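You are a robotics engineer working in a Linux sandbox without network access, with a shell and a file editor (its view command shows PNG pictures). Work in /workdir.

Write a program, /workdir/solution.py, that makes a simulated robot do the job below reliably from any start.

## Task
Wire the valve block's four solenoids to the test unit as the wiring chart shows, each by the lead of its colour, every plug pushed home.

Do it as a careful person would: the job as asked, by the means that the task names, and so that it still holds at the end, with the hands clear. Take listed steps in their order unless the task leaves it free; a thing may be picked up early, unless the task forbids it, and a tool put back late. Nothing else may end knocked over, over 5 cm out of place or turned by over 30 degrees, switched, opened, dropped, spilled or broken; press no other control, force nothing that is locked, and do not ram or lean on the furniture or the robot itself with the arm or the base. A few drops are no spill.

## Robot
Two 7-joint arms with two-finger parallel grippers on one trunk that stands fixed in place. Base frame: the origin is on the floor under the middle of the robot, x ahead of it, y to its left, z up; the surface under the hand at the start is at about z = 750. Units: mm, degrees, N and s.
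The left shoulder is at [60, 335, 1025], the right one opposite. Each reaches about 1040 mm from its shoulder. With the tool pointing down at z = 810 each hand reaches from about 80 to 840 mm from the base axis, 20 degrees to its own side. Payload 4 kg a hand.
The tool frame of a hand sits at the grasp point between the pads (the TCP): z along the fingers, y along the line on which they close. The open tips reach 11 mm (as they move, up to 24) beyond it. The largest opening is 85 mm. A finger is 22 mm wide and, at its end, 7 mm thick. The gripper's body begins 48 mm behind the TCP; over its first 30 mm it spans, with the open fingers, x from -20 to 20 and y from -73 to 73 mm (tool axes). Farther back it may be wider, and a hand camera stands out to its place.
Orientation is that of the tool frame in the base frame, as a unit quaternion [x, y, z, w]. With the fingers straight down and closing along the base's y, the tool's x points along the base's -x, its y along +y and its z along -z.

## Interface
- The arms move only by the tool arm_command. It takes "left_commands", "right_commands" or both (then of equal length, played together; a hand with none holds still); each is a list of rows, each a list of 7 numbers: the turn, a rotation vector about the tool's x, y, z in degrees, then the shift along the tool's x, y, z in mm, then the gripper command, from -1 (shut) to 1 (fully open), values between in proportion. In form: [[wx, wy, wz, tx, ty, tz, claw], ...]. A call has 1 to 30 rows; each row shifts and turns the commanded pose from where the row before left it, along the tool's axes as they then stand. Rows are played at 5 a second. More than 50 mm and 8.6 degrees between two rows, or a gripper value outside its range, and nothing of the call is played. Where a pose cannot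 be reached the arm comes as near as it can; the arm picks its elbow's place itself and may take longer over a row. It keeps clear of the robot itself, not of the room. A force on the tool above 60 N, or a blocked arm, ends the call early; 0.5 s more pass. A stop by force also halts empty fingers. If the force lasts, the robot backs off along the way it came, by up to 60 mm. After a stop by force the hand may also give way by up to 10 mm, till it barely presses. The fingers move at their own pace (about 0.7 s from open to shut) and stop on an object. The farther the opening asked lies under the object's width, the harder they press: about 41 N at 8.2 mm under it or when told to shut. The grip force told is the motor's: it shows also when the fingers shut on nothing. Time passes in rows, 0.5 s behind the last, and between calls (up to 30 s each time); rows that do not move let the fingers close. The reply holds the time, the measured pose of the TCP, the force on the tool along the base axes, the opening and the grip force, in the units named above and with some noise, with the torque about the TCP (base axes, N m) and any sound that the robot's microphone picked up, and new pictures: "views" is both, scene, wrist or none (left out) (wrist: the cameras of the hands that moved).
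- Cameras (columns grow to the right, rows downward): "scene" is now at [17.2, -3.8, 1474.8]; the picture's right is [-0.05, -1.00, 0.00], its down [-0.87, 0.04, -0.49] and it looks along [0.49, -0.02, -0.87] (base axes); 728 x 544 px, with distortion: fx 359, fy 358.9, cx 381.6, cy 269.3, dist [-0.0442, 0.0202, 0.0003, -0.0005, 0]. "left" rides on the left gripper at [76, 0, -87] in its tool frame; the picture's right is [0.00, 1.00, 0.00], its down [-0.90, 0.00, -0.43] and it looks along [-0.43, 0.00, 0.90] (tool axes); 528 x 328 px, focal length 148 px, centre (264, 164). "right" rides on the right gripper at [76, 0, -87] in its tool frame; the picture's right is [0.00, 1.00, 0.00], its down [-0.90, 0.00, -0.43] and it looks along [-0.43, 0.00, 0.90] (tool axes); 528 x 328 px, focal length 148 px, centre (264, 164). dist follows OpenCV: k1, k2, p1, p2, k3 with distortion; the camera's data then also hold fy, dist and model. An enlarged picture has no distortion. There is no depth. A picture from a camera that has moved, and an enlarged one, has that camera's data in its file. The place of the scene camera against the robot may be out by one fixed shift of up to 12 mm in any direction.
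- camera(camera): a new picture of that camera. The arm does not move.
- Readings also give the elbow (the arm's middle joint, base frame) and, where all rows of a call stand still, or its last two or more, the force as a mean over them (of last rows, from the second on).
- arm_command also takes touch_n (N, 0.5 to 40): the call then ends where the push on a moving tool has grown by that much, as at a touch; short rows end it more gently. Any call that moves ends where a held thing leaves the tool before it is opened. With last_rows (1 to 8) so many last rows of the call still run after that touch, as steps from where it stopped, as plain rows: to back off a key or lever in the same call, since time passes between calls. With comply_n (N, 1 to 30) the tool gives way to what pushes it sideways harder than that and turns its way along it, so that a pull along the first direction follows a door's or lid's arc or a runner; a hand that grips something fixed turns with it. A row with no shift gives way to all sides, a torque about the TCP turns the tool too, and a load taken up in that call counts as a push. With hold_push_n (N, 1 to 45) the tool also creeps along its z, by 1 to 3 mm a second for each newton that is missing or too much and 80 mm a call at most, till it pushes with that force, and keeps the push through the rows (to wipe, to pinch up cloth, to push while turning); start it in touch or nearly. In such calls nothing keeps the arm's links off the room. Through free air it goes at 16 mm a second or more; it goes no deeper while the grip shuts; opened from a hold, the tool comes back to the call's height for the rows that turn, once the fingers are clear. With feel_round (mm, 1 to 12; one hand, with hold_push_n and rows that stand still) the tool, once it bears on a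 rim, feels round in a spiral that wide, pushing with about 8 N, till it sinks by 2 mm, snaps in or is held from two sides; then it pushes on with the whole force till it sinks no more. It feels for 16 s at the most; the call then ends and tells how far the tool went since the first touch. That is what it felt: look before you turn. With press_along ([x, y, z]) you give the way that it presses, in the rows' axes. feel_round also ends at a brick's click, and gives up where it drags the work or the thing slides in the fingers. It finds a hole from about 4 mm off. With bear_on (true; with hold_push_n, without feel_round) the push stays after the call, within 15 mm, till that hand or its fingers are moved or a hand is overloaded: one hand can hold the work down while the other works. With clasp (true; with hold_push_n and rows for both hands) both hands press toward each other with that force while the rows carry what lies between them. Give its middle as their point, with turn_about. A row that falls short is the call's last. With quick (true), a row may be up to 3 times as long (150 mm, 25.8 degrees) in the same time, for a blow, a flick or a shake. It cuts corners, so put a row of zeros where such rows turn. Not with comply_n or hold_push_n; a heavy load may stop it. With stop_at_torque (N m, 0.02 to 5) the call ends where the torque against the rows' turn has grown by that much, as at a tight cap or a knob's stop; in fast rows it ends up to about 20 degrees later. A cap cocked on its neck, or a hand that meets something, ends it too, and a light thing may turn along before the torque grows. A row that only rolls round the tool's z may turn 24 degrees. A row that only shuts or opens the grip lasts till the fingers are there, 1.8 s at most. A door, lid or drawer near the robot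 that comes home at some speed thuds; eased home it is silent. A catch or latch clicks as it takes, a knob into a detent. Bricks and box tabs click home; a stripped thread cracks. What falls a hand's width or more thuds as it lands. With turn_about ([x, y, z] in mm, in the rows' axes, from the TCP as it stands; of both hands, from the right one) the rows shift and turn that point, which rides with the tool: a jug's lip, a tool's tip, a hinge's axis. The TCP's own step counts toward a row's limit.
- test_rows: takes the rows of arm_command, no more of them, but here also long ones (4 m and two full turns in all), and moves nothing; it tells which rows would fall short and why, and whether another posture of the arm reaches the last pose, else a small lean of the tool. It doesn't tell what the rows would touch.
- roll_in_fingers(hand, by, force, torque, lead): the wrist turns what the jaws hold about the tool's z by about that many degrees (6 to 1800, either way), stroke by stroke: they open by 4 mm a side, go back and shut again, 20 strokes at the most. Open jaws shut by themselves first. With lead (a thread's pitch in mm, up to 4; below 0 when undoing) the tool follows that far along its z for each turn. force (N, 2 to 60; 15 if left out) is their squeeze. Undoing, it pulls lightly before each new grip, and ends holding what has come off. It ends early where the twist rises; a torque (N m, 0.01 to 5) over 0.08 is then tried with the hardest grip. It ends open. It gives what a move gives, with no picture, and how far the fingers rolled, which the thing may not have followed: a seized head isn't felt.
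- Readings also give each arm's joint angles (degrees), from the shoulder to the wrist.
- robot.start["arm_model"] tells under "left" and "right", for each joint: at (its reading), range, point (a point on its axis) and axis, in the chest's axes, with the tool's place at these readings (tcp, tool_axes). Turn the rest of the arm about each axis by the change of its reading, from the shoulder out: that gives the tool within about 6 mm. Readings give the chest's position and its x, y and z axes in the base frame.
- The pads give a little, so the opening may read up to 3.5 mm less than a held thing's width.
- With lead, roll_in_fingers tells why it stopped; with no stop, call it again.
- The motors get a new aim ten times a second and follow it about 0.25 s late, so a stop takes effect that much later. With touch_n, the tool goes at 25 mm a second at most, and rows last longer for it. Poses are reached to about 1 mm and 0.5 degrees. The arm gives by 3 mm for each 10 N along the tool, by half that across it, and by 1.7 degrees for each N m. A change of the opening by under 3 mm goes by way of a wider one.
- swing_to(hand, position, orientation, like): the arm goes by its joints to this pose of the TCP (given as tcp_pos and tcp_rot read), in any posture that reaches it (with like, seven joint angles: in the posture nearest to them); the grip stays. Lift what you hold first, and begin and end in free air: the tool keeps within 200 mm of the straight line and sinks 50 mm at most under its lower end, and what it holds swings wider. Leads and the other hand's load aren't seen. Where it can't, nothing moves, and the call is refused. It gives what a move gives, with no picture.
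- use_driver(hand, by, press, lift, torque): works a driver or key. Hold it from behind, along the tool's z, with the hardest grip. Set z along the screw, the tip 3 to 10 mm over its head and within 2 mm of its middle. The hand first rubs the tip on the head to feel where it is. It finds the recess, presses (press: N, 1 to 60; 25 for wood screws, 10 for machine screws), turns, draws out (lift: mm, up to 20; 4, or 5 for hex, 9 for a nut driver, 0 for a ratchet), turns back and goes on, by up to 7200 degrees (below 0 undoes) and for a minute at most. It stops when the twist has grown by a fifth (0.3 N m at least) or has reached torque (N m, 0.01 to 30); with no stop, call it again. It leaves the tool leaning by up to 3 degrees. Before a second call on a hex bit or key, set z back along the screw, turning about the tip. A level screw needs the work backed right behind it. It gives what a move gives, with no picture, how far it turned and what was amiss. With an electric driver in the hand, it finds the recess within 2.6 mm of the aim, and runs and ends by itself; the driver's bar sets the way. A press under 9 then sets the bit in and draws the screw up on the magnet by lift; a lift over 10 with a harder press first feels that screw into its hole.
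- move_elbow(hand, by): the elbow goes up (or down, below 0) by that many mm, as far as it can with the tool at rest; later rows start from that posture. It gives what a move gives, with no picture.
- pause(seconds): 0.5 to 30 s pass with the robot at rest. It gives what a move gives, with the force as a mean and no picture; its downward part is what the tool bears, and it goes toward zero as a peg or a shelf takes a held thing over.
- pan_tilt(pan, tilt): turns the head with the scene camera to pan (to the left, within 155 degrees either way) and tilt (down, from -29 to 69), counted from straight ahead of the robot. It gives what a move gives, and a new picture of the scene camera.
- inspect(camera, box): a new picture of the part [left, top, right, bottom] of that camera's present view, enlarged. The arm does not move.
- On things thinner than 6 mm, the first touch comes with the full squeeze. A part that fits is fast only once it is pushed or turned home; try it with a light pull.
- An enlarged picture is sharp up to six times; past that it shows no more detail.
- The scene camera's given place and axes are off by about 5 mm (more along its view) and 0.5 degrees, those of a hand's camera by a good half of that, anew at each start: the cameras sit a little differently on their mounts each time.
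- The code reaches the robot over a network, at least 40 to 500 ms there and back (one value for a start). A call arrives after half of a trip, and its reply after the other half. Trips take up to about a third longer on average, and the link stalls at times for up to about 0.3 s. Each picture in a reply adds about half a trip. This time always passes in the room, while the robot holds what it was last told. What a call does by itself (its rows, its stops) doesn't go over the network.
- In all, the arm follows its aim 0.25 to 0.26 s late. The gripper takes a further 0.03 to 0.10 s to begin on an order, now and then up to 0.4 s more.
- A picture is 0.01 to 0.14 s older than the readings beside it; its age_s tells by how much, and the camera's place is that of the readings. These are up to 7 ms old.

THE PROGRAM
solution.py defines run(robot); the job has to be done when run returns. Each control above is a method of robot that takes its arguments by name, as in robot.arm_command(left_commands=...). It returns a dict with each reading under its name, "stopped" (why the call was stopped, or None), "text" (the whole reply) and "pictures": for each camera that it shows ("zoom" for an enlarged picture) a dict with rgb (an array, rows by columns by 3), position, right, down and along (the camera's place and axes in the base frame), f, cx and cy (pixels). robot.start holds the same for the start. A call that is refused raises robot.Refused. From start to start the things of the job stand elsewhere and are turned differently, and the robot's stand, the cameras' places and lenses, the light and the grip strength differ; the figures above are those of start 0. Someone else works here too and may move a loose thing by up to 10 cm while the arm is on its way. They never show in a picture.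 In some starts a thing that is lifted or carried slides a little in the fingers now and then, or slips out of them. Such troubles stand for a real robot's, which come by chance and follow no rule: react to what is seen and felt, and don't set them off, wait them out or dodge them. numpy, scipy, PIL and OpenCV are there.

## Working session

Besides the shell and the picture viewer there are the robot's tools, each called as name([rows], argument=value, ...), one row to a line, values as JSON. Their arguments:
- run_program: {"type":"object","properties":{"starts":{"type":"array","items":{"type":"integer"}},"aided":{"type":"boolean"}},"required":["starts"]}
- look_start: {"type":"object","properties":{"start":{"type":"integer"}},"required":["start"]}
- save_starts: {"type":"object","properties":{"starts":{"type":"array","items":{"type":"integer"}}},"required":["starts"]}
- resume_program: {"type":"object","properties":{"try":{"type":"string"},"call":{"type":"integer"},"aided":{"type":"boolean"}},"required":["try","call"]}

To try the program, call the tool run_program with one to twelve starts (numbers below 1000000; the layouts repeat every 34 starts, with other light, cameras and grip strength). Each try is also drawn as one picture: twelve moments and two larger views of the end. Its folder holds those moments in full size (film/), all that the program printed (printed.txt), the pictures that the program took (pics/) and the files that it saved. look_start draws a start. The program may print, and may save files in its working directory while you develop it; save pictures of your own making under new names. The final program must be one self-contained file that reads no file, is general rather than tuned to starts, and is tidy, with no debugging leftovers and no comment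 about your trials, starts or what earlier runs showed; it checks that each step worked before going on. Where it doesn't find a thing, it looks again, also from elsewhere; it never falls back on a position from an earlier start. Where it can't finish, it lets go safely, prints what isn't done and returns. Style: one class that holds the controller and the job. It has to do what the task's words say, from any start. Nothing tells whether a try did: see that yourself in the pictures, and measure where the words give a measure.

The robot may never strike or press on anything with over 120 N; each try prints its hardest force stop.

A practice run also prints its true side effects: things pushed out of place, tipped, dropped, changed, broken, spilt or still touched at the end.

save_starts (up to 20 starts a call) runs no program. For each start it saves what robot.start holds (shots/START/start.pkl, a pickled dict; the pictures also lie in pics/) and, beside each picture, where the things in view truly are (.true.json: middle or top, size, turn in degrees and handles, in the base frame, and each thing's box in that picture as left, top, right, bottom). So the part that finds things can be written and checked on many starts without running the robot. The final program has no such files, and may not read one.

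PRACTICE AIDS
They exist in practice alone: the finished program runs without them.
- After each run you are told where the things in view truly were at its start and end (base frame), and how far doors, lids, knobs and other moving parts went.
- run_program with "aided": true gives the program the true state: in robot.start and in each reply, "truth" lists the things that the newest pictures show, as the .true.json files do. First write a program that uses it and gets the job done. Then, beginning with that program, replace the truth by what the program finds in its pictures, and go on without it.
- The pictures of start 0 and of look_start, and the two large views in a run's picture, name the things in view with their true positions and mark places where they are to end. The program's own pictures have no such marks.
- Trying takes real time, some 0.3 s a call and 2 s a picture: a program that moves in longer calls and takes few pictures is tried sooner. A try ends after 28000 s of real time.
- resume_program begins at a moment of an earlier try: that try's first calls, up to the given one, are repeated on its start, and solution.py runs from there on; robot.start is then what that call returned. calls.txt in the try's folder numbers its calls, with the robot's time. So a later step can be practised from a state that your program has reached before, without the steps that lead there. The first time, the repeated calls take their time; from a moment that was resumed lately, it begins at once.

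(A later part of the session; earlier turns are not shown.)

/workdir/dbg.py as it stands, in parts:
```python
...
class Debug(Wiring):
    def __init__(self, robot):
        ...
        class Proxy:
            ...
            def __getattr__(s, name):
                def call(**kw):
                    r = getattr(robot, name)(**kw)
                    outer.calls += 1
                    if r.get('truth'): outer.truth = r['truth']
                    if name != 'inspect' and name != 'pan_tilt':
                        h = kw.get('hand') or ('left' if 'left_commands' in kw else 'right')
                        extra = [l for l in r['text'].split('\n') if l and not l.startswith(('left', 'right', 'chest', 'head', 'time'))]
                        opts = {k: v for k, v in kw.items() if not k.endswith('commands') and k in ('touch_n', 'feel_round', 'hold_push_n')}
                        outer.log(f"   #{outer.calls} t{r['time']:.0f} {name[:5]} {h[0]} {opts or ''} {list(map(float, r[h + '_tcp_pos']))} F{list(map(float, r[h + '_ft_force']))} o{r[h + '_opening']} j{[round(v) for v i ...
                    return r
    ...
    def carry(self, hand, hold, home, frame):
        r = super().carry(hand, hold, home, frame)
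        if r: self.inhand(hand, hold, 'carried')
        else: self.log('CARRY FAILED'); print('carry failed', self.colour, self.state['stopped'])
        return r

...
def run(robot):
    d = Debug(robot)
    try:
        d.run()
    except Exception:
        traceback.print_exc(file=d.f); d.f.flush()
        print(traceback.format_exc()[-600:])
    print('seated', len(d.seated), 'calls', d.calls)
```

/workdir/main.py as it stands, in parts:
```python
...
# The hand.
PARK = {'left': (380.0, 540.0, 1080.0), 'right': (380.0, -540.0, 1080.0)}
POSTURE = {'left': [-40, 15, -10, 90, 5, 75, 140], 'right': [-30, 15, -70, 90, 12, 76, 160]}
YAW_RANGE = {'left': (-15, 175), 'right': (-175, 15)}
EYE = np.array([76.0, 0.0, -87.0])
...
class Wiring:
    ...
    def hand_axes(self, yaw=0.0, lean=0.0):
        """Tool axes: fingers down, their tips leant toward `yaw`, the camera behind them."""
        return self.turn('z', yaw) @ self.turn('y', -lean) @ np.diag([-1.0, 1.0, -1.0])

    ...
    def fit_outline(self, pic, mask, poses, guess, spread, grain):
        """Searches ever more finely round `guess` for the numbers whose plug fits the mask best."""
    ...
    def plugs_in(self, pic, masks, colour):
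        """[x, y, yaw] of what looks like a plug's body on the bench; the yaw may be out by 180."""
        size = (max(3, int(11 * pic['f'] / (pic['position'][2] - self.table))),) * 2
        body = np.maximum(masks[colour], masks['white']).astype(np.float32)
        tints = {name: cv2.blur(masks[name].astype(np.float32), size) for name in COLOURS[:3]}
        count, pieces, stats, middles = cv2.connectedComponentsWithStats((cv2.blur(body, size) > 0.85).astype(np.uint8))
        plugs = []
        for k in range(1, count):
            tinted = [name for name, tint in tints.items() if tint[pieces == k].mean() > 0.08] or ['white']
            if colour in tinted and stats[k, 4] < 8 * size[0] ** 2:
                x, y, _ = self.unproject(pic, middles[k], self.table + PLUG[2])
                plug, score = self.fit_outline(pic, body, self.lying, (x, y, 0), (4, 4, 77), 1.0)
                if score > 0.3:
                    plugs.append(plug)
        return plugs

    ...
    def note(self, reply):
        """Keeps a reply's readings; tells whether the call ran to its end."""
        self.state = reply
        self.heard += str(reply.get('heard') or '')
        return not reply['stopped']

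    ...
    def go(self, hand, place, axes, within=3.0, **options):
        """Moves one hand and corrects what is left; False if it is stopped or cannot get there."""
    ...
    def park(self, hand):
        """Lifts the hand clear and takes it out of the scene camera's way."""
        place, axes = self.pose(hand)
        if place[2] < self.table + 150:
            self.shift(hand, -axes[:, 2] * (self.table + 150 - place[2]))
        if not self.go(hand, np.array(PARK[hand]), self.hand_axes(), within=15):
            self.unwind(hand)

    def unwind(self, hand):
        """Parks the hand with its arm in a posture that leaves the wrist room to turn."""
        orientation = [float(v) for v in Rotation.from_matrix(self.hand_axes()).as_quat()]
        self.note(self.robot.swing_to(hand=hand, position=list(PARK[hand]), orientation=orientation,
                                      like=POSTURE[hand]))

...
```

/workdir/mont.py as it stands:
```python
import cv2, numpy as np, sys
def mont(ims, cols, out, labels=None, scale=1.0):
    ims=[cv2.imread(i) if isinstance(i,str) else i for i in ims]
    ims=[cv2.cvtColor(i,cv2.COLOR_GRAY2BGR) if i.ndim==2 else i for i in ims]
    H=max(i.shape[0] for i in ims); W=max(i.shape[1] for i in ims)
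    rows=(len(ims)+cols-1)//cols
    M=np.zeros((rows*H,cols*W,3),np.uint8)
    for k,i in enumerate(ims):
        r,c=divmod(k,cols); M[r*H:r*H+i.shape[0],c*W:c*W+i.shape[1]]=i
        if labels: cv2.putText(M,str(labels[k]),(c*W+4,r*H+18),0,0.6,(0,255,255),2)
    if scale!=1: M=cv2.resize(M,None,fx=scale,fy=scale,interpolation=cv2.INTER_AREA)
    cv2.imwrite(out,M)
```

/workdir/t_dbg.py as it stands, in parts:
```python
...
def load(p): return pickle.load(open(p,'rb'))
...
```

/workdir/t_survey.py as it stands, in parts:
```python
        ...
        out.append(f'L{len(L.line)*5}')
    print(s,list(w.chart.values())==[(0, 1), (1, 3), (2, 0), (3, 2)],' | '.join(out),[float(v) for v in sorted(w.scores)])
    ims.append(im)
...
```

View /workdir/runs/007_start5/film.png

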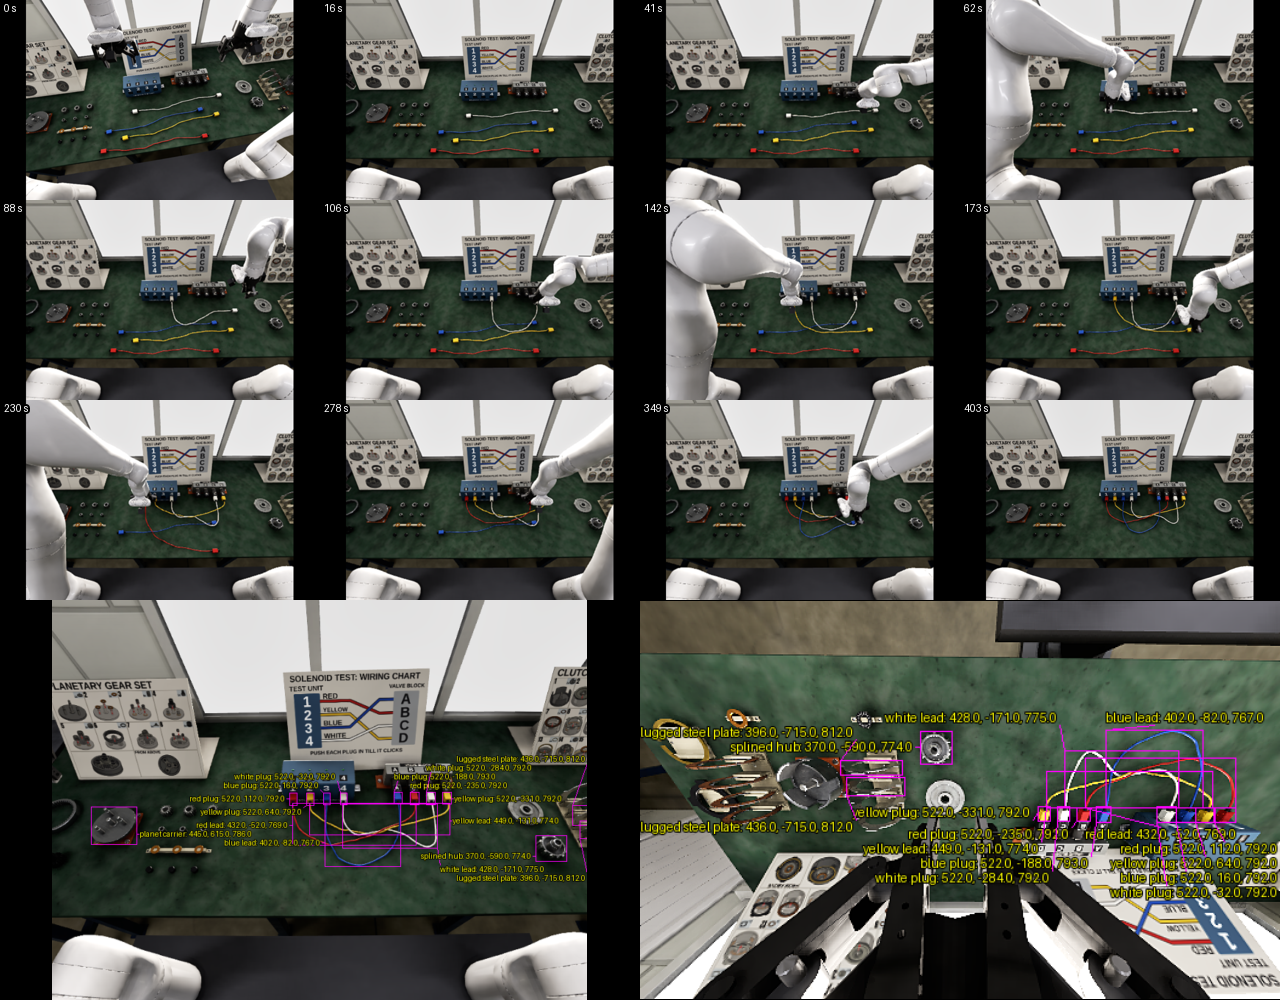

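```bash
cd /workdir && grep -v '^   ' runs/007_start5/log.txt | cut -c1-220; sed -n 1,75p runs/007_start5/log.txt | grep '#' | cut -c1-330
```

```text
UNITS [([535.23, 39.16, 791.13], 0.11), ([534.85, -259.44, 791.94], 0.06)] {'left': [-2.71, 0.43, -1.46, 0.03, -0.13, 0.15], 'right': [1.4, 1.21, -3.87, 0.08, 0.16, -0.29], 'scene': [1.27, -5.69, 7.37, 0.19, -0.03, 0.28]
SURVEY plan015 red L510 [240, 255, 90] [235, -240, -92] | yellow L505 [290, 152, 97] [343, -340, -81] | blue L510 [333, 233, 96] [385, -259, -81] | white L505 [431, 97, 95] [461, -398, -87]
PICK left white [431.5  97.3  94.8] 2.0
INHAND grasp [-1.8 -0.  20.5] true-belief [ 1.4  0.3 -0.3] tilt 90 yaw 6.0 size [18.0, 16.0, 46.0]
INHAND carried [-1.8 -0.  20.5] true-belief [ 1.  0. -1.] tilt 90 yaw -90.0 size [18.0, 16.0, 46.0]
INSERT True off [1.5 0.7 1.4]
SURVEY plan020 red L510 [240, 255, 90] [235, -240, -92] | yellow L505 [290, 152, 97] [343, -340, -81] | blue L510 [333, 233, 96] [385, -259, -81] | white L520 - [462, -394, -87]
PICK right white [ 461.9 -393.6  -87. ] 2.0
INHAND grasp [-1.3 -0.  20.7] true-belief [ 0.4  0.4 -0.1] tilt 90 yaw 180.0 size [18.0, 16.0, 46.0]
INHAND carried [-1.3 -0.  20.7] true-belief [-0.2 -0.3  0.1] tilt 90 yaw -90.0 size [18.0, 16.0, 46.0]
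INSERT True off [ 1.  -0.2  0.5]
SURVEY plan025 red L510 [240, 255, 90] [235, -240, -92] | yellow L505 [290, 152, 95] [343, -340, -81] | blue L505 [333, 233, 96] [385, -259, -81] | white L545 - -
PICK left yellow [290.1 152.4  94.5] 2.0
INHAND grasp [-1.9 -0.  20. ] true-belief [ 0.1 -0.4  0. ] tilt 90 yaw 7.0 size [18.0, 16.0, 46.0]
INHAND carried [-1.9 -0.  20. ] true-belief [-0.6  0.  -0.4] tilt 90 yaw -90.0 size [18.0, 16.0, 46.0]
INSERT True off [1.  0.9 0.8]
SURVEY plan030 red L510 [240, 255, 90] [235, -240, -92] | yellow L525 - [343, -335, -82] | blue L505 [333, 233, 96] [385, -259, -81] | white L545 - -
PICK right yellow [ 342.7 -334.8  -81.5] 2.0
INHAND grasp [-1.6 -0.  20.1] true-belief [ 0.2 -0.2 -0. ] tilt 90 yaw -172.0 size [18.0, 16.0, 46.0]
INHAND carried [-1.6 -0.  20.1] true-belief [ 0.1  0.1 -0.4] tilt 90 yaw -90.0 size [18.0, 16.0, 46.0]
INSERT True off [ 1.4 -0.2  0.8]
SURVEY plan035 red L510 [240, 255, 90] [235, -240, -92] | yellow L535 - - | blue L510 [333, 233, 97] [384, -259, -80] | white L530 - -
PICK left red [239.7 254.8  89.6] 2.0
INHAND grasp [-1.7  0.  20.8] true-belief [ 0.3  0.3 -0. ] tilt 90 yaw 0.0 size [18.0, 16.0, 46.0]
INHAND carried [-1.7  0.  20.8] true-belief [0.  0.3 0.5] tilt 90 yaw -90.0 size [18.0, 16.0, 46.0]
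INSERT True off [0.8 0.9 1.5]
SURVEY plan040 red L525 - [236, -235, -92] | yellow L535 - - | blue L510 [333, 233, 96] [384, -260, -79] | white L530 - -
PICK right red [ 235.6 -235.1  -92.1] 2.0
INHAND grasp [-1.7 -0.  20.4] true-belief [ 0.7  0.1 -0.1] tilt 90 yaw 177.0 size [18.0, 16.0, 46.0]
INHAND carried [-1.7 -0.  20.4] true-belief [ 0.6  0.6 -0.3] tilt 90 yaw -90.0 size [18.0, 16.0, 46.0]
INSERT True off [ 1.4 -0.1  0.6]
SURVEY plan045 red L540 - - | yellow L535 - - | blue L510 [333, 233, 96] [385, -260, -77] | white L530 - -
PICK left blue [333.3 232.8  96.2] 2.0
INHAND grasp [-1.7 -0.  21.2] true-belief [ 0.9 -0.1 -0.2] tilt 91 yaw 6.0 size [18.0, 16.0, 46.0]
INHAND carried [-1.7 -0.  21.2] true-belief [ 1.   0.1 -0. ] tilt 90 yaw -90.0 size [18.0, 16.0, 46.0]
INSERT True off [1.2 0.9 1.1]
SURVEY plan050 red L540 - - | yellow L535 - - | blue L530 - [384, -258, -78] | white L530 - -
PICK right blue [ 384.5 -258.2  -78.1] 5.5
INHAND grasp [-2.3 -0.  24.3] true-belief [ 8.  -0.2 -2. ] tilt 90 yaw -178.0 size [18.0, 16.0, 46.0]
CARRY FAILED
SURVEY plan054 red L540 - - | yellow L535 - - | blue L530 - [395, -260, -76] | white L530 - -
PICK right blue [ 394.8 -260.2  -75.5] 5.5
INHAND grasp [-2.1 -0.  23.6] true-belief [-0.2 -0.2 -0.9] tilt 92 yaw -163.0 size [18.0, 16.0, 46.0]
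INHAND carried [-2.1 -0.  23.6] true-belief [-0.1  0.5 -0.4] tilt 92 yaw -90.0 size [18.0, 16.0, 46.0]
INSERT True off [ 1.7 -0.5  0.1]
SURVEY plan059 red L540 - - | yellow L535 - - | blue L540 - - | white L530 - -
   #1 t5 swing l  [379.6, 539.9, 1079.8] F[0.9, -0.8, 1.1] o85.0 j[-85, 36, -92, 88, 36, 93, 175]  
   #2 t15 swing r  [380.1, -539.4, 1080.0] F[0.4, -0.2, -0.1] o85.2 j[-79, 52, -111, 88, 51, 108, 158]  
   #6 t24 arm_c l  [446.0, 39.2, 898.3] F[0.9, -0.1, 0.0] o85.0 j[14, 34, -51, 111, 66, 52, 77]  
   #9 t27 arm_c l  [482.5, 13.7, 888.2] F[0.1, 0.1, 0.7] o85.0 j[23, 44, -44, 91, 57, 68, 62]  
   #12 t30 arm_c l  [499.4, 41.7, 909.6] F[0.9, 0.8, -0.2] o85.0 j[3, 47, -60, 86, 48, 69, 110]  
   #15 t32 arm_c l  [476.9, 58.3, 887.3] F[0.0, -0.4, -0.6] o85.0 j[0, 38, -58, 111, 68, 47, 99]  
   #18 t35 arm_c l  [491.2, 41.5, 863.4] F[-0.3, 0.1, -0.5] o85.0 j[14, 40, -47, 111, 78, 50, 72]  
   #21 t37 arm_c l  [474.1, 41.9, 896.4] F[-0.3, -0.4, -0.3] o85.0 j[13, 36, -50, 111, 72, 51, 75]  
   #22 t41 arm_c l  [377.6, 540.2, 1081.3] F[-0.1, -1.3, -0.3] o85.0 j[-85, 41, -99, 88, 41, 97, 169]  
   #23 t42 arm_c r  [473.5, -261.3, 896.0] F[-0.2, -0.6, 0.0] o85.2 j[-40, 50, -89, 131, 90, 64, 83]  
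   #24 t45 arm_c r  [378.2, -540.4, 1079.2] F[-0.3, 1.0, 0.9] o85.2 j[-79, 54, -113, 88, 52, 109, 156]  
   #28 t51 arm_c l  [432.0, 90.2, 925.9] F[0.2, 0.5, 0.5] o30.1 j[32, 32, -12, 88, 17, 72, 35]  
   #29 t52 arm_c l  [432.3, 90.3, 853.7] F[0.1, -0.3, 0.5] o30.1 j[32, 38, -11, 94, 19, 61, 33]  
   #30 t54 arm_c l {'touch_n': 6} [432.6, 90.2, 817.9] F[0.1, -0.1, 0.6] o30.1 j[33, 41, -10, 95, 20, 56, 31]  
   #32 t56 arm_c l {'touch_n': 5} [431.3, 93.3, 799.5] F[0.8, 0.6, 0.4] o30.1 j[33, 43, -10, 97, 21, 53, 30]  
   #33 t58 arm_c l {'touch_n': 4} [431.8, 92.6, 777.6] F[-0.3, 1.0, -0.3] o30.1 j[34, 45, -9, 97, 21, 51, 29]  
   #34 t59 arm_c l  [431.8, 92.7, 777.5] F[0.7, -0.3, -0.5] o17.8 j[34, 45, -9, 97, 21, 51, 29]  
   #36 t62 arm_c l {'touch_n': 6} [431.8, 92.2, 832.4] F[0.8, 0.6, 0.8] o17.8 j[33, 40, -11, 95, 20, 58, 31]  
   #37 t68 arm_c l {'touch_n': 6} [473.5, -33.0, 835.7] F[-0.1, 1.6, 0.0] o17.8 j[28, 44, -32, 93, 46, 48, 99]  
   #39 t70 arm_c l {'touch_n': 6} [490.6, -32.9, 809.9] F[-0.6, 0.4, 0.8] o17.8 j[28, 47, -30, 91, 48, 46, 98]  
   #40 t71 arm_c l  [501.3, -32.6, 810.9] F[-0.1, 0.3, -0.5] o17.8 j[27, 48, -30, 90, 47, 46, 100]  
   #41 t76 arm_c l {'hold_push_n': 20, 'feel_round': 4} [517.0, -32.7, 812.3] F[-1.6, -0.3, -0.3] o17.8 j[26, 51, -32, 83, 44, 52, 105] stopped in row 10 (left hand): it sank and bears again, or is held from two sides; the commanded pose is now the measured one ['the left tool went since the first touch: [9.0, 0.1, 0.7]', 'heard
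   #42 t76 arm_c l  [517.3, -32.9, 812.4] F[0.3, 0.4, 0.8] o26.8 j[26, 51, -32, 83, 44, 52, 105]  
   #43 t78 arm_c l  [500.1, -35.4, 897.9] F[-0.4, 0.3, 0.1] o26.8 j[25, 43, -36, 81, 39, 62, 109]  
   #44 t82 arm_c l  [379.8, 540.8, 1080.8] F[-0.7, -0.2, -0.3] o26.8 j[-85, 36, -91, 87, 36, 93, 175]  
   #47 t88 arm_c r  [462.2, -386.5, 927.3] F[-0.4, -0.2, 0.1] o29.9 j[-41, 39, -69, 105, 51, 74, 47]  
   #48 t89 arm_c r  [460.5, -386.3, 852.9] F[-0.1, -0.2, 1.0] o29.9 j[-37, 45, -62, 111, 60, 66, 38]  
   #49 t91 arm_c r {'touch_n': 6} [461.2, -386.6, 817.1] F[0.8, 0.5, 0.1] o29.9 j[-35, 48, -59, 113, 64, 63, 35]  
   #51 t93 arm_c r {'touch_n': 5} [461.1, -386.9, 799.3] F[-1.0, -0.1, -0.2] o29.9 j[-34, 51, -57, 113, 66, 62, 30]  
   #52 t94 arm_c r {'touch_n': 4} [461.5, -387.0, 777.8] F[0.2, -0.1, -0.7] o29.9 j[-32, 53, -54, 114, 69, 60, 27]  
   #53 t96 arm_c r  [461.6, -387.0, 777.8] F[0.1, -0.1, -0.5] o17.9 j[-32, 53, -54, 114, 69, 60, 27]  
   #55 t99 arm_c r {'touch_n': 6} [460.3, -386.4, 832.7] F[0.4, -0.5, -0.7] o17.9 j[-35, 47, -60, 112, 61, 65, 34]  
   #56 t104 arm_c r {'touch_n': 6} [475.3, -283.7, 836.8] F[-0.2, 0.1, -0.7] o17.9 j[-39, 53, -76, 122, 79, 58, 100]  
   #58 t106 arm_c r {'touch_n': 6} [490.6, -282.8, 811.9] F[-0.5, 0.6, -0.6] o17.9 j[-37, 57, -73, 121, 83, 57, 99]  
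   #59 t107 arm_c r  [501.3, -283.8, 810.6] F[0.8, 0.1, -0.5] o17.9 j[-37, 58, -73, 118, 82, 58, 102]  
   #60 t108 arm_c r  [501.2, -283.6, 812.9] F[0.4, -0.5, 0.2] o17.9 j[-37, 57, -73, 119, 82, 58, 101]  
   #61 t109 arm_c r  [500.6, -283.5, 811.7] F[0.0, -0.1, -0.7] o17.9 j[-37, 57, -73, 118, 82, 58, 102]  
   #62 t113 arm_c r {'hold_push_n': 20, 'feel_round': 4} [516.6, -283.8, 812.5] F[-0.6, 0.6, -0.2] o17.9 j[-36, 59, -73, 112, 76, 60, 109] stopped in row 10 (right hand): it sank and bears again, or is held from two sides; the commanded pose is now the measured one ['the right tool went since the first touch: [7.2, 0.0, 0.7]', '
   #63 t114 arm_c r  [516.7, -283.8, 812.5] F[0.4, -0.2, -0.2] o26.9 j[-36, 59, -73, 112, 76, 60, 109]  
   #64 t115 arm_c r  [499.2, -283.1, 898.9] F[-0.2, 0.0, -0.5] o26.9 j[-41, 51, -82, 110, 64, 66, 116]  
   #65 t118 arm_c r  [380.7, -541.2, 1079.4] F[-0.4, -0.3, -1.0] o26.9 j[-82, 48, -106, 88, 47, 104, 162]  
```

```bash
cd /workdir && grep -n -A22 'PICK right blue \[ 384' runs/007_start5/log.txt | cut -c1-200; ls runs/007_start5/pics | tail -24 | tr '\n' ' '; cat > sheet.py <<'E'
import sys, glob, pickle, cv2, numpy as np
from mont import mont
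def sheet(files,cols=3,scale=1.0,out='v/b.png'):
    ims=[];lab=[]
    for f in files:
        if f.endswith('.pkl'): ims.append(pickle.load(open(f,'rb'))['rgb'][...,::-1].copy())
        else: ims.append(cv2.imread(f))
        lab.append(f.split('/')[-2][-7:]+' '+f.split('/')[-1][:-4])
    H=min(i.shape[0] for i in ims)
    ims=[cv2.resize(i,(int(i.shape[1]*H/i.shape[0]),H),interpolation=cv2.INTER_AREA) for i in ims]
    mont(ims,cols,out,lab,scale)
if __name__=='__main__':
    D=sys.argv[1]; fs=[]
    for n in sys.argv[4:]:
        fs+=sorted(glob.glob(f'{D}/p{int(n):03d}_*.pkl')) if n.isdigit() else sorted(glob.glob(f'{D}/{n}'))
    sheet(fs,int(sys.argv[2]),float(sys.argv[3]))
E
python3 sheet.py runs/007_start5 3 1 50 51 52 54 55 56
```

```text
224:PICK right blue [ 384.5 -258.2  -78.1] 5.5
225-   #188 t346 arm_c r  [383.5, -249.8, 931.2] F[0.3, 0.2, -0.6] o29.9 j[-13, 22, -51, 114, 34, 63, 46]  
226-   #189 t347 arm_c r  [382.6, -251.3, 854.9] F[0.3, -0.3, -0.3] o29.9 j[-6, 30, -44, 121, 44, 52, 35]  
227-   #190 t349 arm_c r {'touch_n': 6} [382.6, -250.8, 821.2] F[0.7, 0.1, 1.1] o29.9 j[-2, 34, -40, 123, 50, 47, 28]  
228-   pic p051_right_pick
229-   #192 t351 arm_c r {'touch_n': 5} [384.9, -255.5, 803.6] F[0.1, 0.4, 0.0] o29.9 j[-1, 37, -36, 122, 48, 46, 21]  
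230-   #193 t353 arm_c r {'touch_n': 4} [385.0, -255.1, 781.5] F[0.6, 0.1, 1.7] o29.9 j[0, 40, -34, 123, 53, 44, 16]  
231-   #194 t355 arm_c r  [385.1, -255.0, 781.0] F[0.3, 0.5, 1.3] o17.6 j[1, 40, -34, 123, 54, 44, 16]  
232-   pic p052_right_grasp
233-INHAND grasp [-2.3 -0.  24.3] true-belief [ 8.  -0.2 -2. ] tilt 90 yaw -178.0 size [18.0, 16.0, 46.0]
234-   #196 t357 arm_c r {'touch_n': 6} [385.0, -255.5, 803.2] F[-0.1, -0.3, 0.5] o17.6 j[-1, 37, -37, 122, 50, 46, 20] stopped in row 2 (right hand): the force on the tool changed by as much as was a
235-CARRY FAILED
236-   #197 t358 arm_c r {'touch_n': 5} [385.2, -255.4, 803.3] F[-0.2, -0.6, -0.5] o17.6 j[-1, 37, -37, 122, 50, 46, 20] stopped in row 2 (right hand): the force on the tool changed by as much as was 
237-   #198 t359 arm_c r {'touch_n': 4} [384.8, -256.0, 794.0] F[-0.3, 0.3, -0.9] o17.6 j[-1, 38, -35, 122, 51, 45, 19] stopped in row 1 (right hand): the force on the tool changed by as much as was a
238-   #199 t360 arm_c r  [385.1, -255.9, 794.0] F[0.3, 0.8, -0.1] o29.6 j[-1, 38, -35, 122, 51, 45, 19]  
239-   #200 t361 arm_c r  [384.0, -229.3, 897.0] F[0.4, -0.9, -0.7] o29.6 j[-4, 27, -45, 114, 35, 60, 31]  
240-   #201 t365 arm_c r  [379.6, -540.2, 1080.5] F[0.0, -0.5, 0.3] o29.6 j[-81, 50, -109, 88, 49, 106, 160]  
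241-   pic p053_scene_survey
242-   pic p054_scene_survey
243-SURVEY plan054 red L540 - - | yellow L535 - - | blue L530 - [395, -260, -76] | white L530 - -
244-PICK right blue [ 394.8 -260.2  -75.5] 5.5
245-   #204 t370 arm_c r  [392.9, -253.6, 927.9] F[0.3, -0.3, 0.0] o29.6 j[-12, 22, -48, 114, 34, 61, 50]  
246-   #205 t371 arm_c r  [393.1, -252.1, 856.5] F[-0.3, 0.0, 0.1] o29.6 j[-5, 30, -42, 120, 44, 52, 39]  
208_zoom.json 208_zoom.png 219_zoom.json 219_zoom.png 220_zoom.json 220_zoom.png 225_zoom.json 225_zoom.png 229_zoom.json 229_zoom.png 236_zoom.json 236_zoom.png 237_zoom.json 237_zoom.png 242_zoom.json 242_zoom.png 247_zoom.json 247_zoom.png 250_zoom.json 250_zoom.png 261_zoom.json 261_zoom.png 262_zoom.json 262_zoom.png 
```

View /workdir/v/b.png

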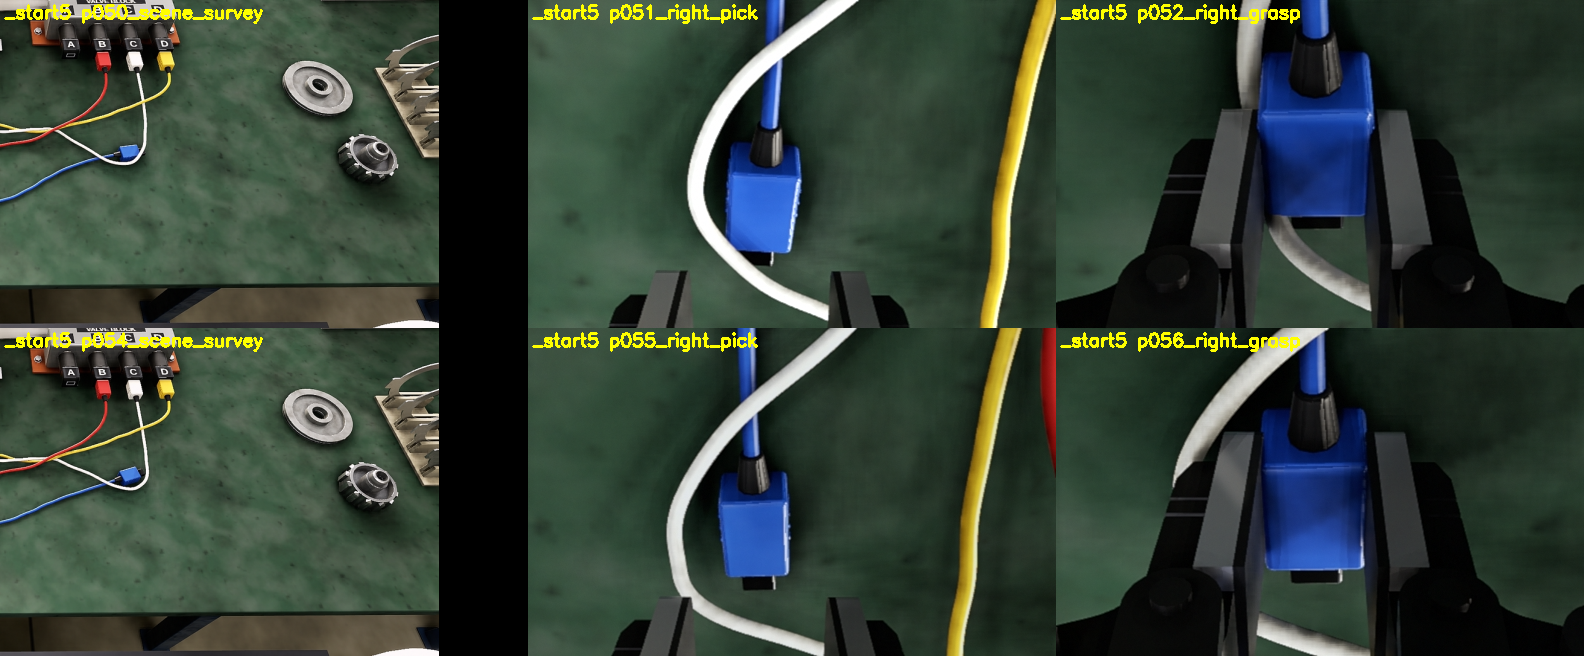

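```bash
cd /workdir && grep -m2 feel_round runs/007_start5/log.txt | cut -c150-600; python3 - <<'E'
s=open('main.py').read()
s=s.replace("""PARK = {'left': (380.0, 540.0, 1080.0), 'right': (380.0, -540.0, 1080.0)}
POSTURE = {'left': [-40, 15, -10, 90, 5, 75, 140], 'right': [-30, 15, -70, 90, 12, 76, 160]}
""","""PARK = {'left': ((400.0, 500.0, 1080.0), 70), 'right': ((400.0, -500.0, 1080.0), -70)}  # place, yaw
POSTURE = [-26, 10, 0, 90, 0, 80, 136]  # either arm's joints there, the elbow up
""")
s=s.replace("""        if not self.go(hand, np.array(PARK[hand]), self.hand_axes(), within=15):""","""        if not self.go(hand, np.array(PARK[hand][0]), self.hand_axes(PARK[hand][1]), within=15):""")
s=s.replace("""        orientation = [float(v) for v in Rotation.from_matrix(self.hand_axes()).as_quat()]
        self.note(self.robot.swing_to(hand=hand, position=list(PARK[hand]), orientation=orientation,
                                      like=POSTURE[hand]))""","""        place, yaw = PARK[hand]
        orientation = Rotation.from_matrix(self.hand_axes(yaw)).as_quat().tolist()
        self.note(self.robot.swing_to(hand=hand, position=list(place), orientation=orientation, like=POSTURE))""")
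s=s.replace("""                plug, score = self.fit_outline(pic, body, self.lying, (x, y, 0), (4, 4, 77), 1.0)
""","""                plug, score = max((self.fit_outline(pic, mask, self.lying, (x, y, 0), (5, 5, 77), 1.0)
                                   for mask in (masks[colour], body)), key=lambda fit: fit[1])
""")
s=s.replace("""        body = np.maximum(masks[colour], masks['white']).astype(np.float32)
""","""        body = cv2.morphologyEx(np.maximum(masks[colour], masks['white']).astype(np.float32), cv2.MORPH_OPEN,
                                cv2.getStructuringElement(cv2.MORPH_ELLIPSE, (size[0] // 3 * 2 + 1,) * 2))
""")
open('main.py','w').write(s)
s=open('dbg.py').read()
s=s.replace("""j{[round(v) for v in r[h + '_joint angles']]}\"""","""j{[round(v) for v in r[h + '_joint angles']]} e{r[h + '_elbow'][2]:.0f}\"""")
s=s.replace("""                        extra = [l""","""                        outer.low = min(outer.low, r['left_elbow'][2], r['right_elbow'][2])
                        extra = [l""").replace("self.ctx = ''\n        outer","self.ctx = ''; self.low = 9999\n        outer")
s=s.replace("print('seated', len(d.seated), 'calls', d.calls)","print('seated', len(d.seated), 'elbow', d.low)")
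s=s.replace("print('carry failed', self.colour, self.state['stopped'])","print('carry failed', self.colour, (self.state['stopped'] or '')[28:70])")
open('dbg.py','w').write(s)
E
python3 t_survey.py 2>&1 | tail -3; sed -i 's/,\[float(v) for v in sorted(w.scores)\])/)/' t_survey.py; python3 t_survey.py | grep -i -c none; cat main.py dbg.py > solution.py
```

```text
w 10 (left hand): it sank and bears again, or is held from two sides; the commanded pose is now the measured one ['the left tool went since the first touch: [9.0, 0.1, 0.7]', 'heard: snap', 'stopped in row 10 (left hand): it sank and bears again, or is held from two sides; the commanded pose is now the measured one']
 row 10 (right hand): it sank and bears again, or is held from two sides; the commanded pose is now the measured one ['the right tool went since the first touch: [7.2, 0.0, 0.7]', 'heard: snap', 'stopped in row 10 (right hand): it sank and bears again, or is held from two sides; the commanded pose is now the measured one']
    print(s,list(w.chart.values())==[(0, 1), (1, 3), (2, 0), (3, 2)],' | '.join(out),[float(v) for v in sorted(w.scores)])
                                                                                                               ^^^^^^^^
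AttributeError: 'Wiring' object has no attribute 'scores'
1
```

run_program(starts=[0,1,2,3,6,11], aided=true)

```text
start 0: the program ran to its end; ended at 610 s after 245 calls; force stops 0; side effects: none; picture: runs/008_start0/film.png
truly, at the start (base frame, mm): red lead middle [328.0, 11.0, 753.0]; red plug middle [368.0, 255.0, 758.0], turned -10.0 degrees; red plug middle [285.0, -232.0, 758.0], turned 175.0 degrees; yellow lead middle [289.0, -21.0, 754.0]; yellow plug middle [238.0, 221.0, 758.0], turned 14.0 degrees; yellow plug middle [350.0, -261.0, 758.0], turned -168.0 degrees; blue lead middle [516.0, 46.0, 753.0]; blue plug middle [540.0, 293.0, 758.0], turned -3.0 degrees; blue plug middle [474.0, -197.0, 758.0], turned 177.0 degrees; white lead middle [484.0, 62.0, 754.0]; white plug middle [464.0, 309.0, 758.0], turned 7.0 degrees; white plug middle [514.0, -184.0, 758.0], turned -172.0 degrees; needle bearing middle [435.0, 410.0, 760.0], turned -90.0 degrees; planet pinion middle [500.0, 400.0, 760.0], turned -90.0 degrees; pinion washer middle [375.0, 410.0, 762.0], turned -90.0 degrees; pin cap middle [320.0, 410.0, 755.0], turned -90.0 degrees
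truly, at the end (base frame, mm): red lead middle [328.0, 11.0, 753.0]; red plug middle [368.0, 255.0, 758.0], turned -9.0 degrees; red plug middle [285.0, -232.0, 758.0], turned 175.0 degrees; yellow lead middle [289.0, -21.0, 754.0]; yellow plug middle [238.0, 221.0, 758.0], turned 14.0 degrees; yellow plug middle [350.0, -261.0, 758.0], turned -168.0 degrees; blue lead middle [516.0, 46.0, 753.0]; blue plug middle [540.0, 293.0, 758.0], turned -3.0 degrees; blue plug middle [474.0, -197.0, 758.0], turned 176.0 degrees; white lead middle [396.0, 112.0, 754.0]; white plug middle [332.0, 346.0, 758.0], turned 2.0 degrees; white plug middle [506.0, -110.0, 758.0], turned -148.0 degrees; lugged steel plate middle [396.0, -665.0, 812.0], turned -90.0 degrees; lugged steel plate middle [436.0, -665.0, 812.0], turned -90.0 degrees; splined hub middle [370.0, -540.0, 774.0], turned -90.0 degrees; pinion washer middle [375.0, 530.0, 762.0], turned -90.0 degrees
Not done: the red lead is not plugged into the test unit.
Not done: the red lead is not plugged into the valve block.
Not done: the yellow lead is not plugged into the test unit.
Not done: the yellow lead is not plugged into the valve block.
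Not done: the blue lead is not plugged into the test unit.
Not done: the blue lead is not plugged into the valve block.
Not done: the white lead is not plugged into the test unit.
Not done: the white lead is not plugged into the valve block.
seated 0 elbow 1148.6

start 1: the program ran to its end; ended at 804 s after 391 calls; force stops 0; side effects: none; picture: runs/008_start1/film.png
truly, at the start (base frame, mm): red lead middle [303.0, 73.0, 753.0]; red plug middle [286.0, 319.0, 758.0], turned 7.0 degrees; red plug middle [315.0, -171.0, 758.0], turned 175.0 degrees; yellow lead middle [319.0, -12.0, 754.0]; yellow plug middle [355.0, 233.0, 758.0], turned -9.0 degrees; yellow plug middle [277.0, -256.0, 758.0], turned 174.0 degrees; blue lead middle [444.0, -151.0, 754.0]; blue plug middle [478.0, 93.0, 758.0], turned -10.0 degrees; blue plug middle [426.0, -398.0, 758.0], turned 175.0 degrees; white lead middle [470.0, -61.0, 753.0]; white plug middle [475.0, 187.0, 758.0], turned -1.0 degrees; white plug middle [467.0, -309.0, 758.0], turned 179.0 degrees; planet pinion middle [500.0, 400.0, 760.0], turned -90.0 degrees; needle bearing middle [435.0, 410.0, 760.0], turned -90.0 degrees; pinion washer middle [375.0, 410.0, 762.0], turned -90.0 degrees; planet pinion middle [500.0, 470.0, 760.0], turned -90.0 degrees
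truly, at the end (base frame, mm): red lead middle [306.0, 72.0, 753.0]; red plug middle [286.0, 319.0, 758.0], turned 5.0 degrees; red plug middle [352.0, -172.0, 758.0], turned -160.0 degrees; yellow lead middle [457.0, -80.0, 769.0]; yellow plug middle [522.0, 114.0, 792.0], turned -88.0 degrees; yellow plug middle [521.0, -281.0, 792.0], turned -93.0 degrees; blue lead middle [416.0, -63.0, 764.0]; blue plug middle [522.0, 66.0, 791.0], turned -90.0 degrees; blue plug middle [522.0, -138.0, 793.0], turned -90.0 degrees; white lead middle [365.0, -192.0, 756.0]; white plug middle [467.0, -53.0, 758.0], turned -67.0 degrees; white plug middle [441.0, -241.0, 758.0], turned 71.0 degrees; lugged steel plate middle [396.0, -665.0, 812.0], turned -90.0 degrees; splined hub middle [370.0, -540.0, 774.0], turned -90.0 degrees; lugged steel plate middle [436.0, -665.0, 812.0], turned -90.0 degrees; lugged steel plate middle [476.0, -665.0, 812.0], turned -90.0 degrees
insert failed white
pick failed white
pick failed white
pick failed white
pick failed white
pick failed white
pick failed white
pick failed white
pick failed white
pick failed white
pick failed white
pick failed white
pick failed white
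pick failed white
pick failed white
pick failed white
pick failed white
pick failed white
pick failed white
pick failed white
pick failed white
pick failed white
pick failed white
pick failed white
Not done: the red lead is not plugged into the test unit.
Not done: the red lead is not plugged into the valve block.
Not done: the white lead is not plugged into the test unit.
Not done: the white lead is not plugged into the valve block.
seated 4 elbow 1149.5

start 2: the program ran to its end; ended at 495 s after 226 calls; force stops 0; side effects: none; picture: runs/008_start2/film.png
truly, at the start (base frame, mm): red lead middle [468.0, -264.0, 755.0]; red plug middle [513.0, -21.0, 758.0], turned -8.0 degrees; red plug middle [417.0, -507.0, 758.0], turned 170.0 degrees; yellow lead middle [483.0, -51.0, 755.0]; yellow plug middle [530.0, 192.0, 758.0], turned -10.0 degrees; yellow plug middle [425.0, -291.0, 758.0], turned 170.0 degrees; blue lead middle [483.0, -109.0, 754.0]; blue plug middle [427.0, 130.0, 758.0], turned 12.0 degrees; blue plug middle [533.0, -350.0, 758.0], turned -168.0 degrees; white lead middle [484.0, -144.0, 756.0]; white plug middle [481.0, 103.0, 758.0], turned 4.0 degrees; white plug middle [480.0, -391.0, 758.0], turned -179.0 degrees; pinion washer middle [425.0, 310.0, 762.0], turned -90.0 degrees; needle bearing middle [485.0, 310.0, 760.0], turned -90.0 degrees; planet pinion middle [550.0, 300.0, 760.0], turned -90.0 degrees; pin cap middle [370.0, 310.0, 755.0], turned -90.0 degrees
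truly, at the end (base frame, mm): red lead middle [481.0, -108.0, 768.0]; red plug middle [572.0, 62.0, 792.0], turned -89.0 degrees; red plug middle [572.0, -285.0, 792.0], turned -91.0 degrees; yellow lead middle [499.0, -180.0, 779.0]; yellow plug middle [572.0, 13.0, 792.0], turned -87.0 degrees; yellow plug middle [572.0, -381.0, 792.0], turned -93.0 degrees; blue lead middle [461.0, -104.0, 769.0]; blue plug middle [572.0, -34.0, 792.0], turned -90.0 degrees; blue plug middle [571.0, -238.0, 793.0], turned -90.0 degrees; white lead middle [477.0, -215.0, 774.0]; white plug middle [571.0, -82.0, 792.0], turned -91.0 degrees; white plug middle [571.0, -334.0, 791.0], turned -89.0 degrees; planet carrier middle [495.0, 565.0, 786.0], turned -90.0 degrees; pinion washer middle [425.0, 430.0, 762.0], turned -90.0 degrees; pin cap middle [370.0, 430.0, 755.0], turned -90.0 degrees; needle bearing middle [485.0, 430.0, 760.0], turned -90.0 degrees
seated 8 elbow 1245.6

start 3: the program ran to its end; ended at 881 s after 588 calls; force stops 0; side effects: none; picture: runs/008_start3/film.png
truly, at the start (base frame, mm): red lead middle [265.0, -62.0, 753.0]; red plug middle [282.0, 185.0, 758.0], turned -4.0 degrees; red plug middle [247.0, -309.0, 758.0], turned 176.0 degrees; yellow lead middle [418.0, -160.0, 754.0]; yellow plug middle [367.0, 73.0, 758.0], turned 0.0 degrees; yellow plug middle [475.0, -393.0, 758.0], turned -177.0 degrees; blue lead middle [506.0, -54.0, 753.0]; blue plug middle [505.0, 194.0, 758.0], turned 0.0 degrees; blue plug middle [507.0, -302.0, 758.0], turned -180.0 degrees; white lead middle [421.0, -91.0, 753.0]; white plug middle [457.0, 155.0, 758.0], turned -8.0 degrees; white plug middle [386.0, -336.0, 758.0],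 turned 179.0 degrees
truly, at the end (base frame, mm): red lead middle [265.0, -62.0, 753.0]; red plug middle [282.0, 185.0, 758.0], turned -4.0 degrees; red plug middle [247.0, -309.0, 758.0], turned 176.0 degrees; yellow lead middle [452.0, -82.0, 767.0]; yellow plug middle [522.0, 113.0, 792.0], turned -88.0 degrees; yellow plug middle [522.0, -281.0, 792.0], turned -93.0 degrees; blue lead middle [402.0, -51.0, 769.0]; blue plug middle [521.0, 66.0, 792.0], turned -90.0 degrees; blue plug middle [521.0, -138.0, 792.0], turned -89.0 degrees; white lead middle [409.0, -87.0, 771.0]; white plug middle [522.0, 18.0, 792.0], turned -90.0 degrees; white plug middle [522.0, -234.0, 793.0], turned -90.0 degrees; lugged steel plate middle [396.0, -665.0, 812.0], turned -90.0 degrees; splined hub middle [370.0, -540.0, 774.0], turned -90.0 degrees; lugged steel plate middle [436.0, -665.0, 812.0], turned -90.0 degrees; pinion washer middle [375.0, 470.0, 762.0], turned -90.0 degrees
insert failed blue
pick failed red
pick failed red
pick failed red
pick failed red
pick failed red
pick failed red
pick failed red
pick failed red
pick failed red
pick failed red
pick failed red
pick failed red
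pick failed red
pick failed red
pick failed red
pick failed red
pick failed red
pick failed red
pick failed red
pick failed red
Not done: the red lead is not plugged into the test unit.
Not done: the red lead is not plugged into the valve block.
seated 6 elbow 1194.0

start 6: the program ran to its end; ended at 999 s after 575 calls; force stops 0; side effects: none; picture: runs/008_start6/film.png
truly, at the start (base frame, mm): red lead middle [452.0, -71.0, 753.0]; red plug middle [524.0, 167.0, 758.0], turned -8.0 degrees; red plug middle [385.0, -310.0, 758.0], turned 173.0 degrees; yellow lead middle [307.0, 80.0, 753.0]; yellow plug middle [332.0, 327.0, 758.0], turned -6.0 degrees; yellow plug middle [281.0, -166.0, 758.0], turned 174.0 degrees; blue lead middle [478.0, -39.0, 754.0]; blue plug middle [409.0, 198.0, 758.0], turned 18.0 degrees; blue plug middle [516.0, -281.0, 758.0], turned -168.0 degrees; white lead middle [508.0, 56.0, 753.0]; white plug middle [499.0, 303.0, 758.0], turned 2.0 degrees; white plug middle [519.0, -191.0, 758.0], turned -178.0 degrees; planet pinion middle [500.0, 500.0, 760.0], turned -90.0 degrees; needle bearing middle [435.0, 510.0, 760.0], turned -90.0 degrees; pinion washer middle [375.0, 510.0, 762.0], turned -90.0 degrees; pin cap middle [320.0, 510.0, 755.0], turned -90.0 degrees
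truly, at the end (base frame, mm): red lead middle [337.0, -84.0, 753.0]; red plug middle [410.0, 140.0, 758.0], turned -38.0 degrees; red plug middle [341.0, -329.0, 758.0], turned -170.0 degrees; yellow lead middle [470.0, 73.0, 768.0]; yellow plug middle [479.0, 284.0, 758.0], turned -68.0 degrees; yellow plug middle [526.0, -156.0, 758.0], turned -128.0 degrees; blue lead middle [288.0, -119.0, 754.0]; blue plug middle [368.0, 111.0, 758.0], turned -19.0 degrees; blue plug middle [307.0, -352.0, 758.0], turned -143.0 degrees; white lead middle [407.0, 3.0, 769.0]; white plug middle [522.0, 118.0, 792.0], turned -90.0 degrees; white plug middle [521.0, -133.0, 793.0], turned -91.0 degrees; lugged steel plate middle [396.0, -565.0, 812.0], turned -90.0 degrees; lugged steel plate middle [436.0, -565.0, 812.0], turned -90.0 degrees; lugged steel plate middle [476.0, -565.0, 812.0], turned -90.0 degrees; lugged steel plate middle [516.0, -565.0, 812.0], turned -90.0 degrees
pick failed white
pick failed blue
pick failed blue
pick failed blue
pick failed blue
pick failed blue
pick failed blue
pick failed blue
pick failed blue
pick failed blue
pick failed blue
pick failed blue
pick failed blue
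pick failed blue
pick failed blue
pick failed blue
pick failed blue
pick failed blue
pick failed blue
pick failed blue
Not done: the red lead is not plugged into the test unit.
Not done: the red lead is not plugged into the valve block.
Not done: the blue lead is not plugged into the test unit.
Not done: the blue lead is not plugged into the valve block.
seated 4 elbow 1205.7

start 11: the program ran to its end; ended at 494 s after 256 calls; force stops 0; side effects: none; picture: runs/008_start11/film.png
truly, at the start (base frame, mm): red lead middle [511.0, -129.0, 753.0]; red plug middle [519.0, 119.0, 758.0], turned -2.0 degrees; red plug middle [502.0, -377.0, 758.0], turned 178.0 degrees; yellow lead middle [382.0, -21.0, 753.0]; yellow plug middle [392.0, 226.0, 758.0], turned -2.0 degrees; yellow plug middle [371.0, -269.0, 758.0], turned 178.0 degrees; blue lead middle [477.0, -58.0, 753.0]; blue plug middle [482.0, 190.0, 758.0], turned -1.0 degrees; blue plug middle [472.0, -306.0, 758.0], turned 179.0 degrees; white lead middle [587.0, 53.0, 753.0]; white plug middle [589.0, 301.0, 758.0], turned 0.0 degrees; white plug middle [585.0, -195.0, 758.0], turned 180.0 degrees; pinion washer middle [475.0, 410.0, 762.0], turned -90.0 degrees; pin cap middle [420.0, 410.0, 755.0], turned -90.0 degrees; needle bearing middle [535.0, 410.0, 760.0], turned -90.0 degrees; planet pinion middle [600.0, 400.0, 760.0], turned -90.0 degrees
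truly, at the end (base frame, mm): red lead middle [545.0, -17.0, 770.0]; red plug middle [622.0, 161.0, 792.0], turned -88.0 degrees; red plug middle [622.0, -186.0, 792.0], turned -90.0 degrees; yellow lead middle [552.0, -83.0, 771.0]; yellow plug middle [622.0, 114.0, 792.0], turned -89.0 degrees; yellow plug middle [622.0, -282.0, 792.0], turned -91.0 degrees; blue lead middle [499.0, -39.0, 769.0]; blue plug middle [622.0, 66.0, 793.0], turned -90.0 degrees; blue plug middle [622.0, -138.0, 792.0], turned -90.0 degrees; white lead middle [533.0, -65.0, 771.0]; white plug middle [622.0, 18.0, 792.0], turned -90.0 degrees; white plug middle [622.0, -234.0, 792.0], turned -90.0 degrees; splined hub middle [470.0, -540.0, 774.0], turned -90.0 degrees; pin cap middle [420.0, 470.0, 755.0], turned -90.0 degrees; pin cap middle [420.0, 530.0, 755.0], turned -90.0 degrees; lugged steel plate middle [496.0, -665.0, 812.0], turned -90.0 degrees
seated 8 elbow 1196.5
```

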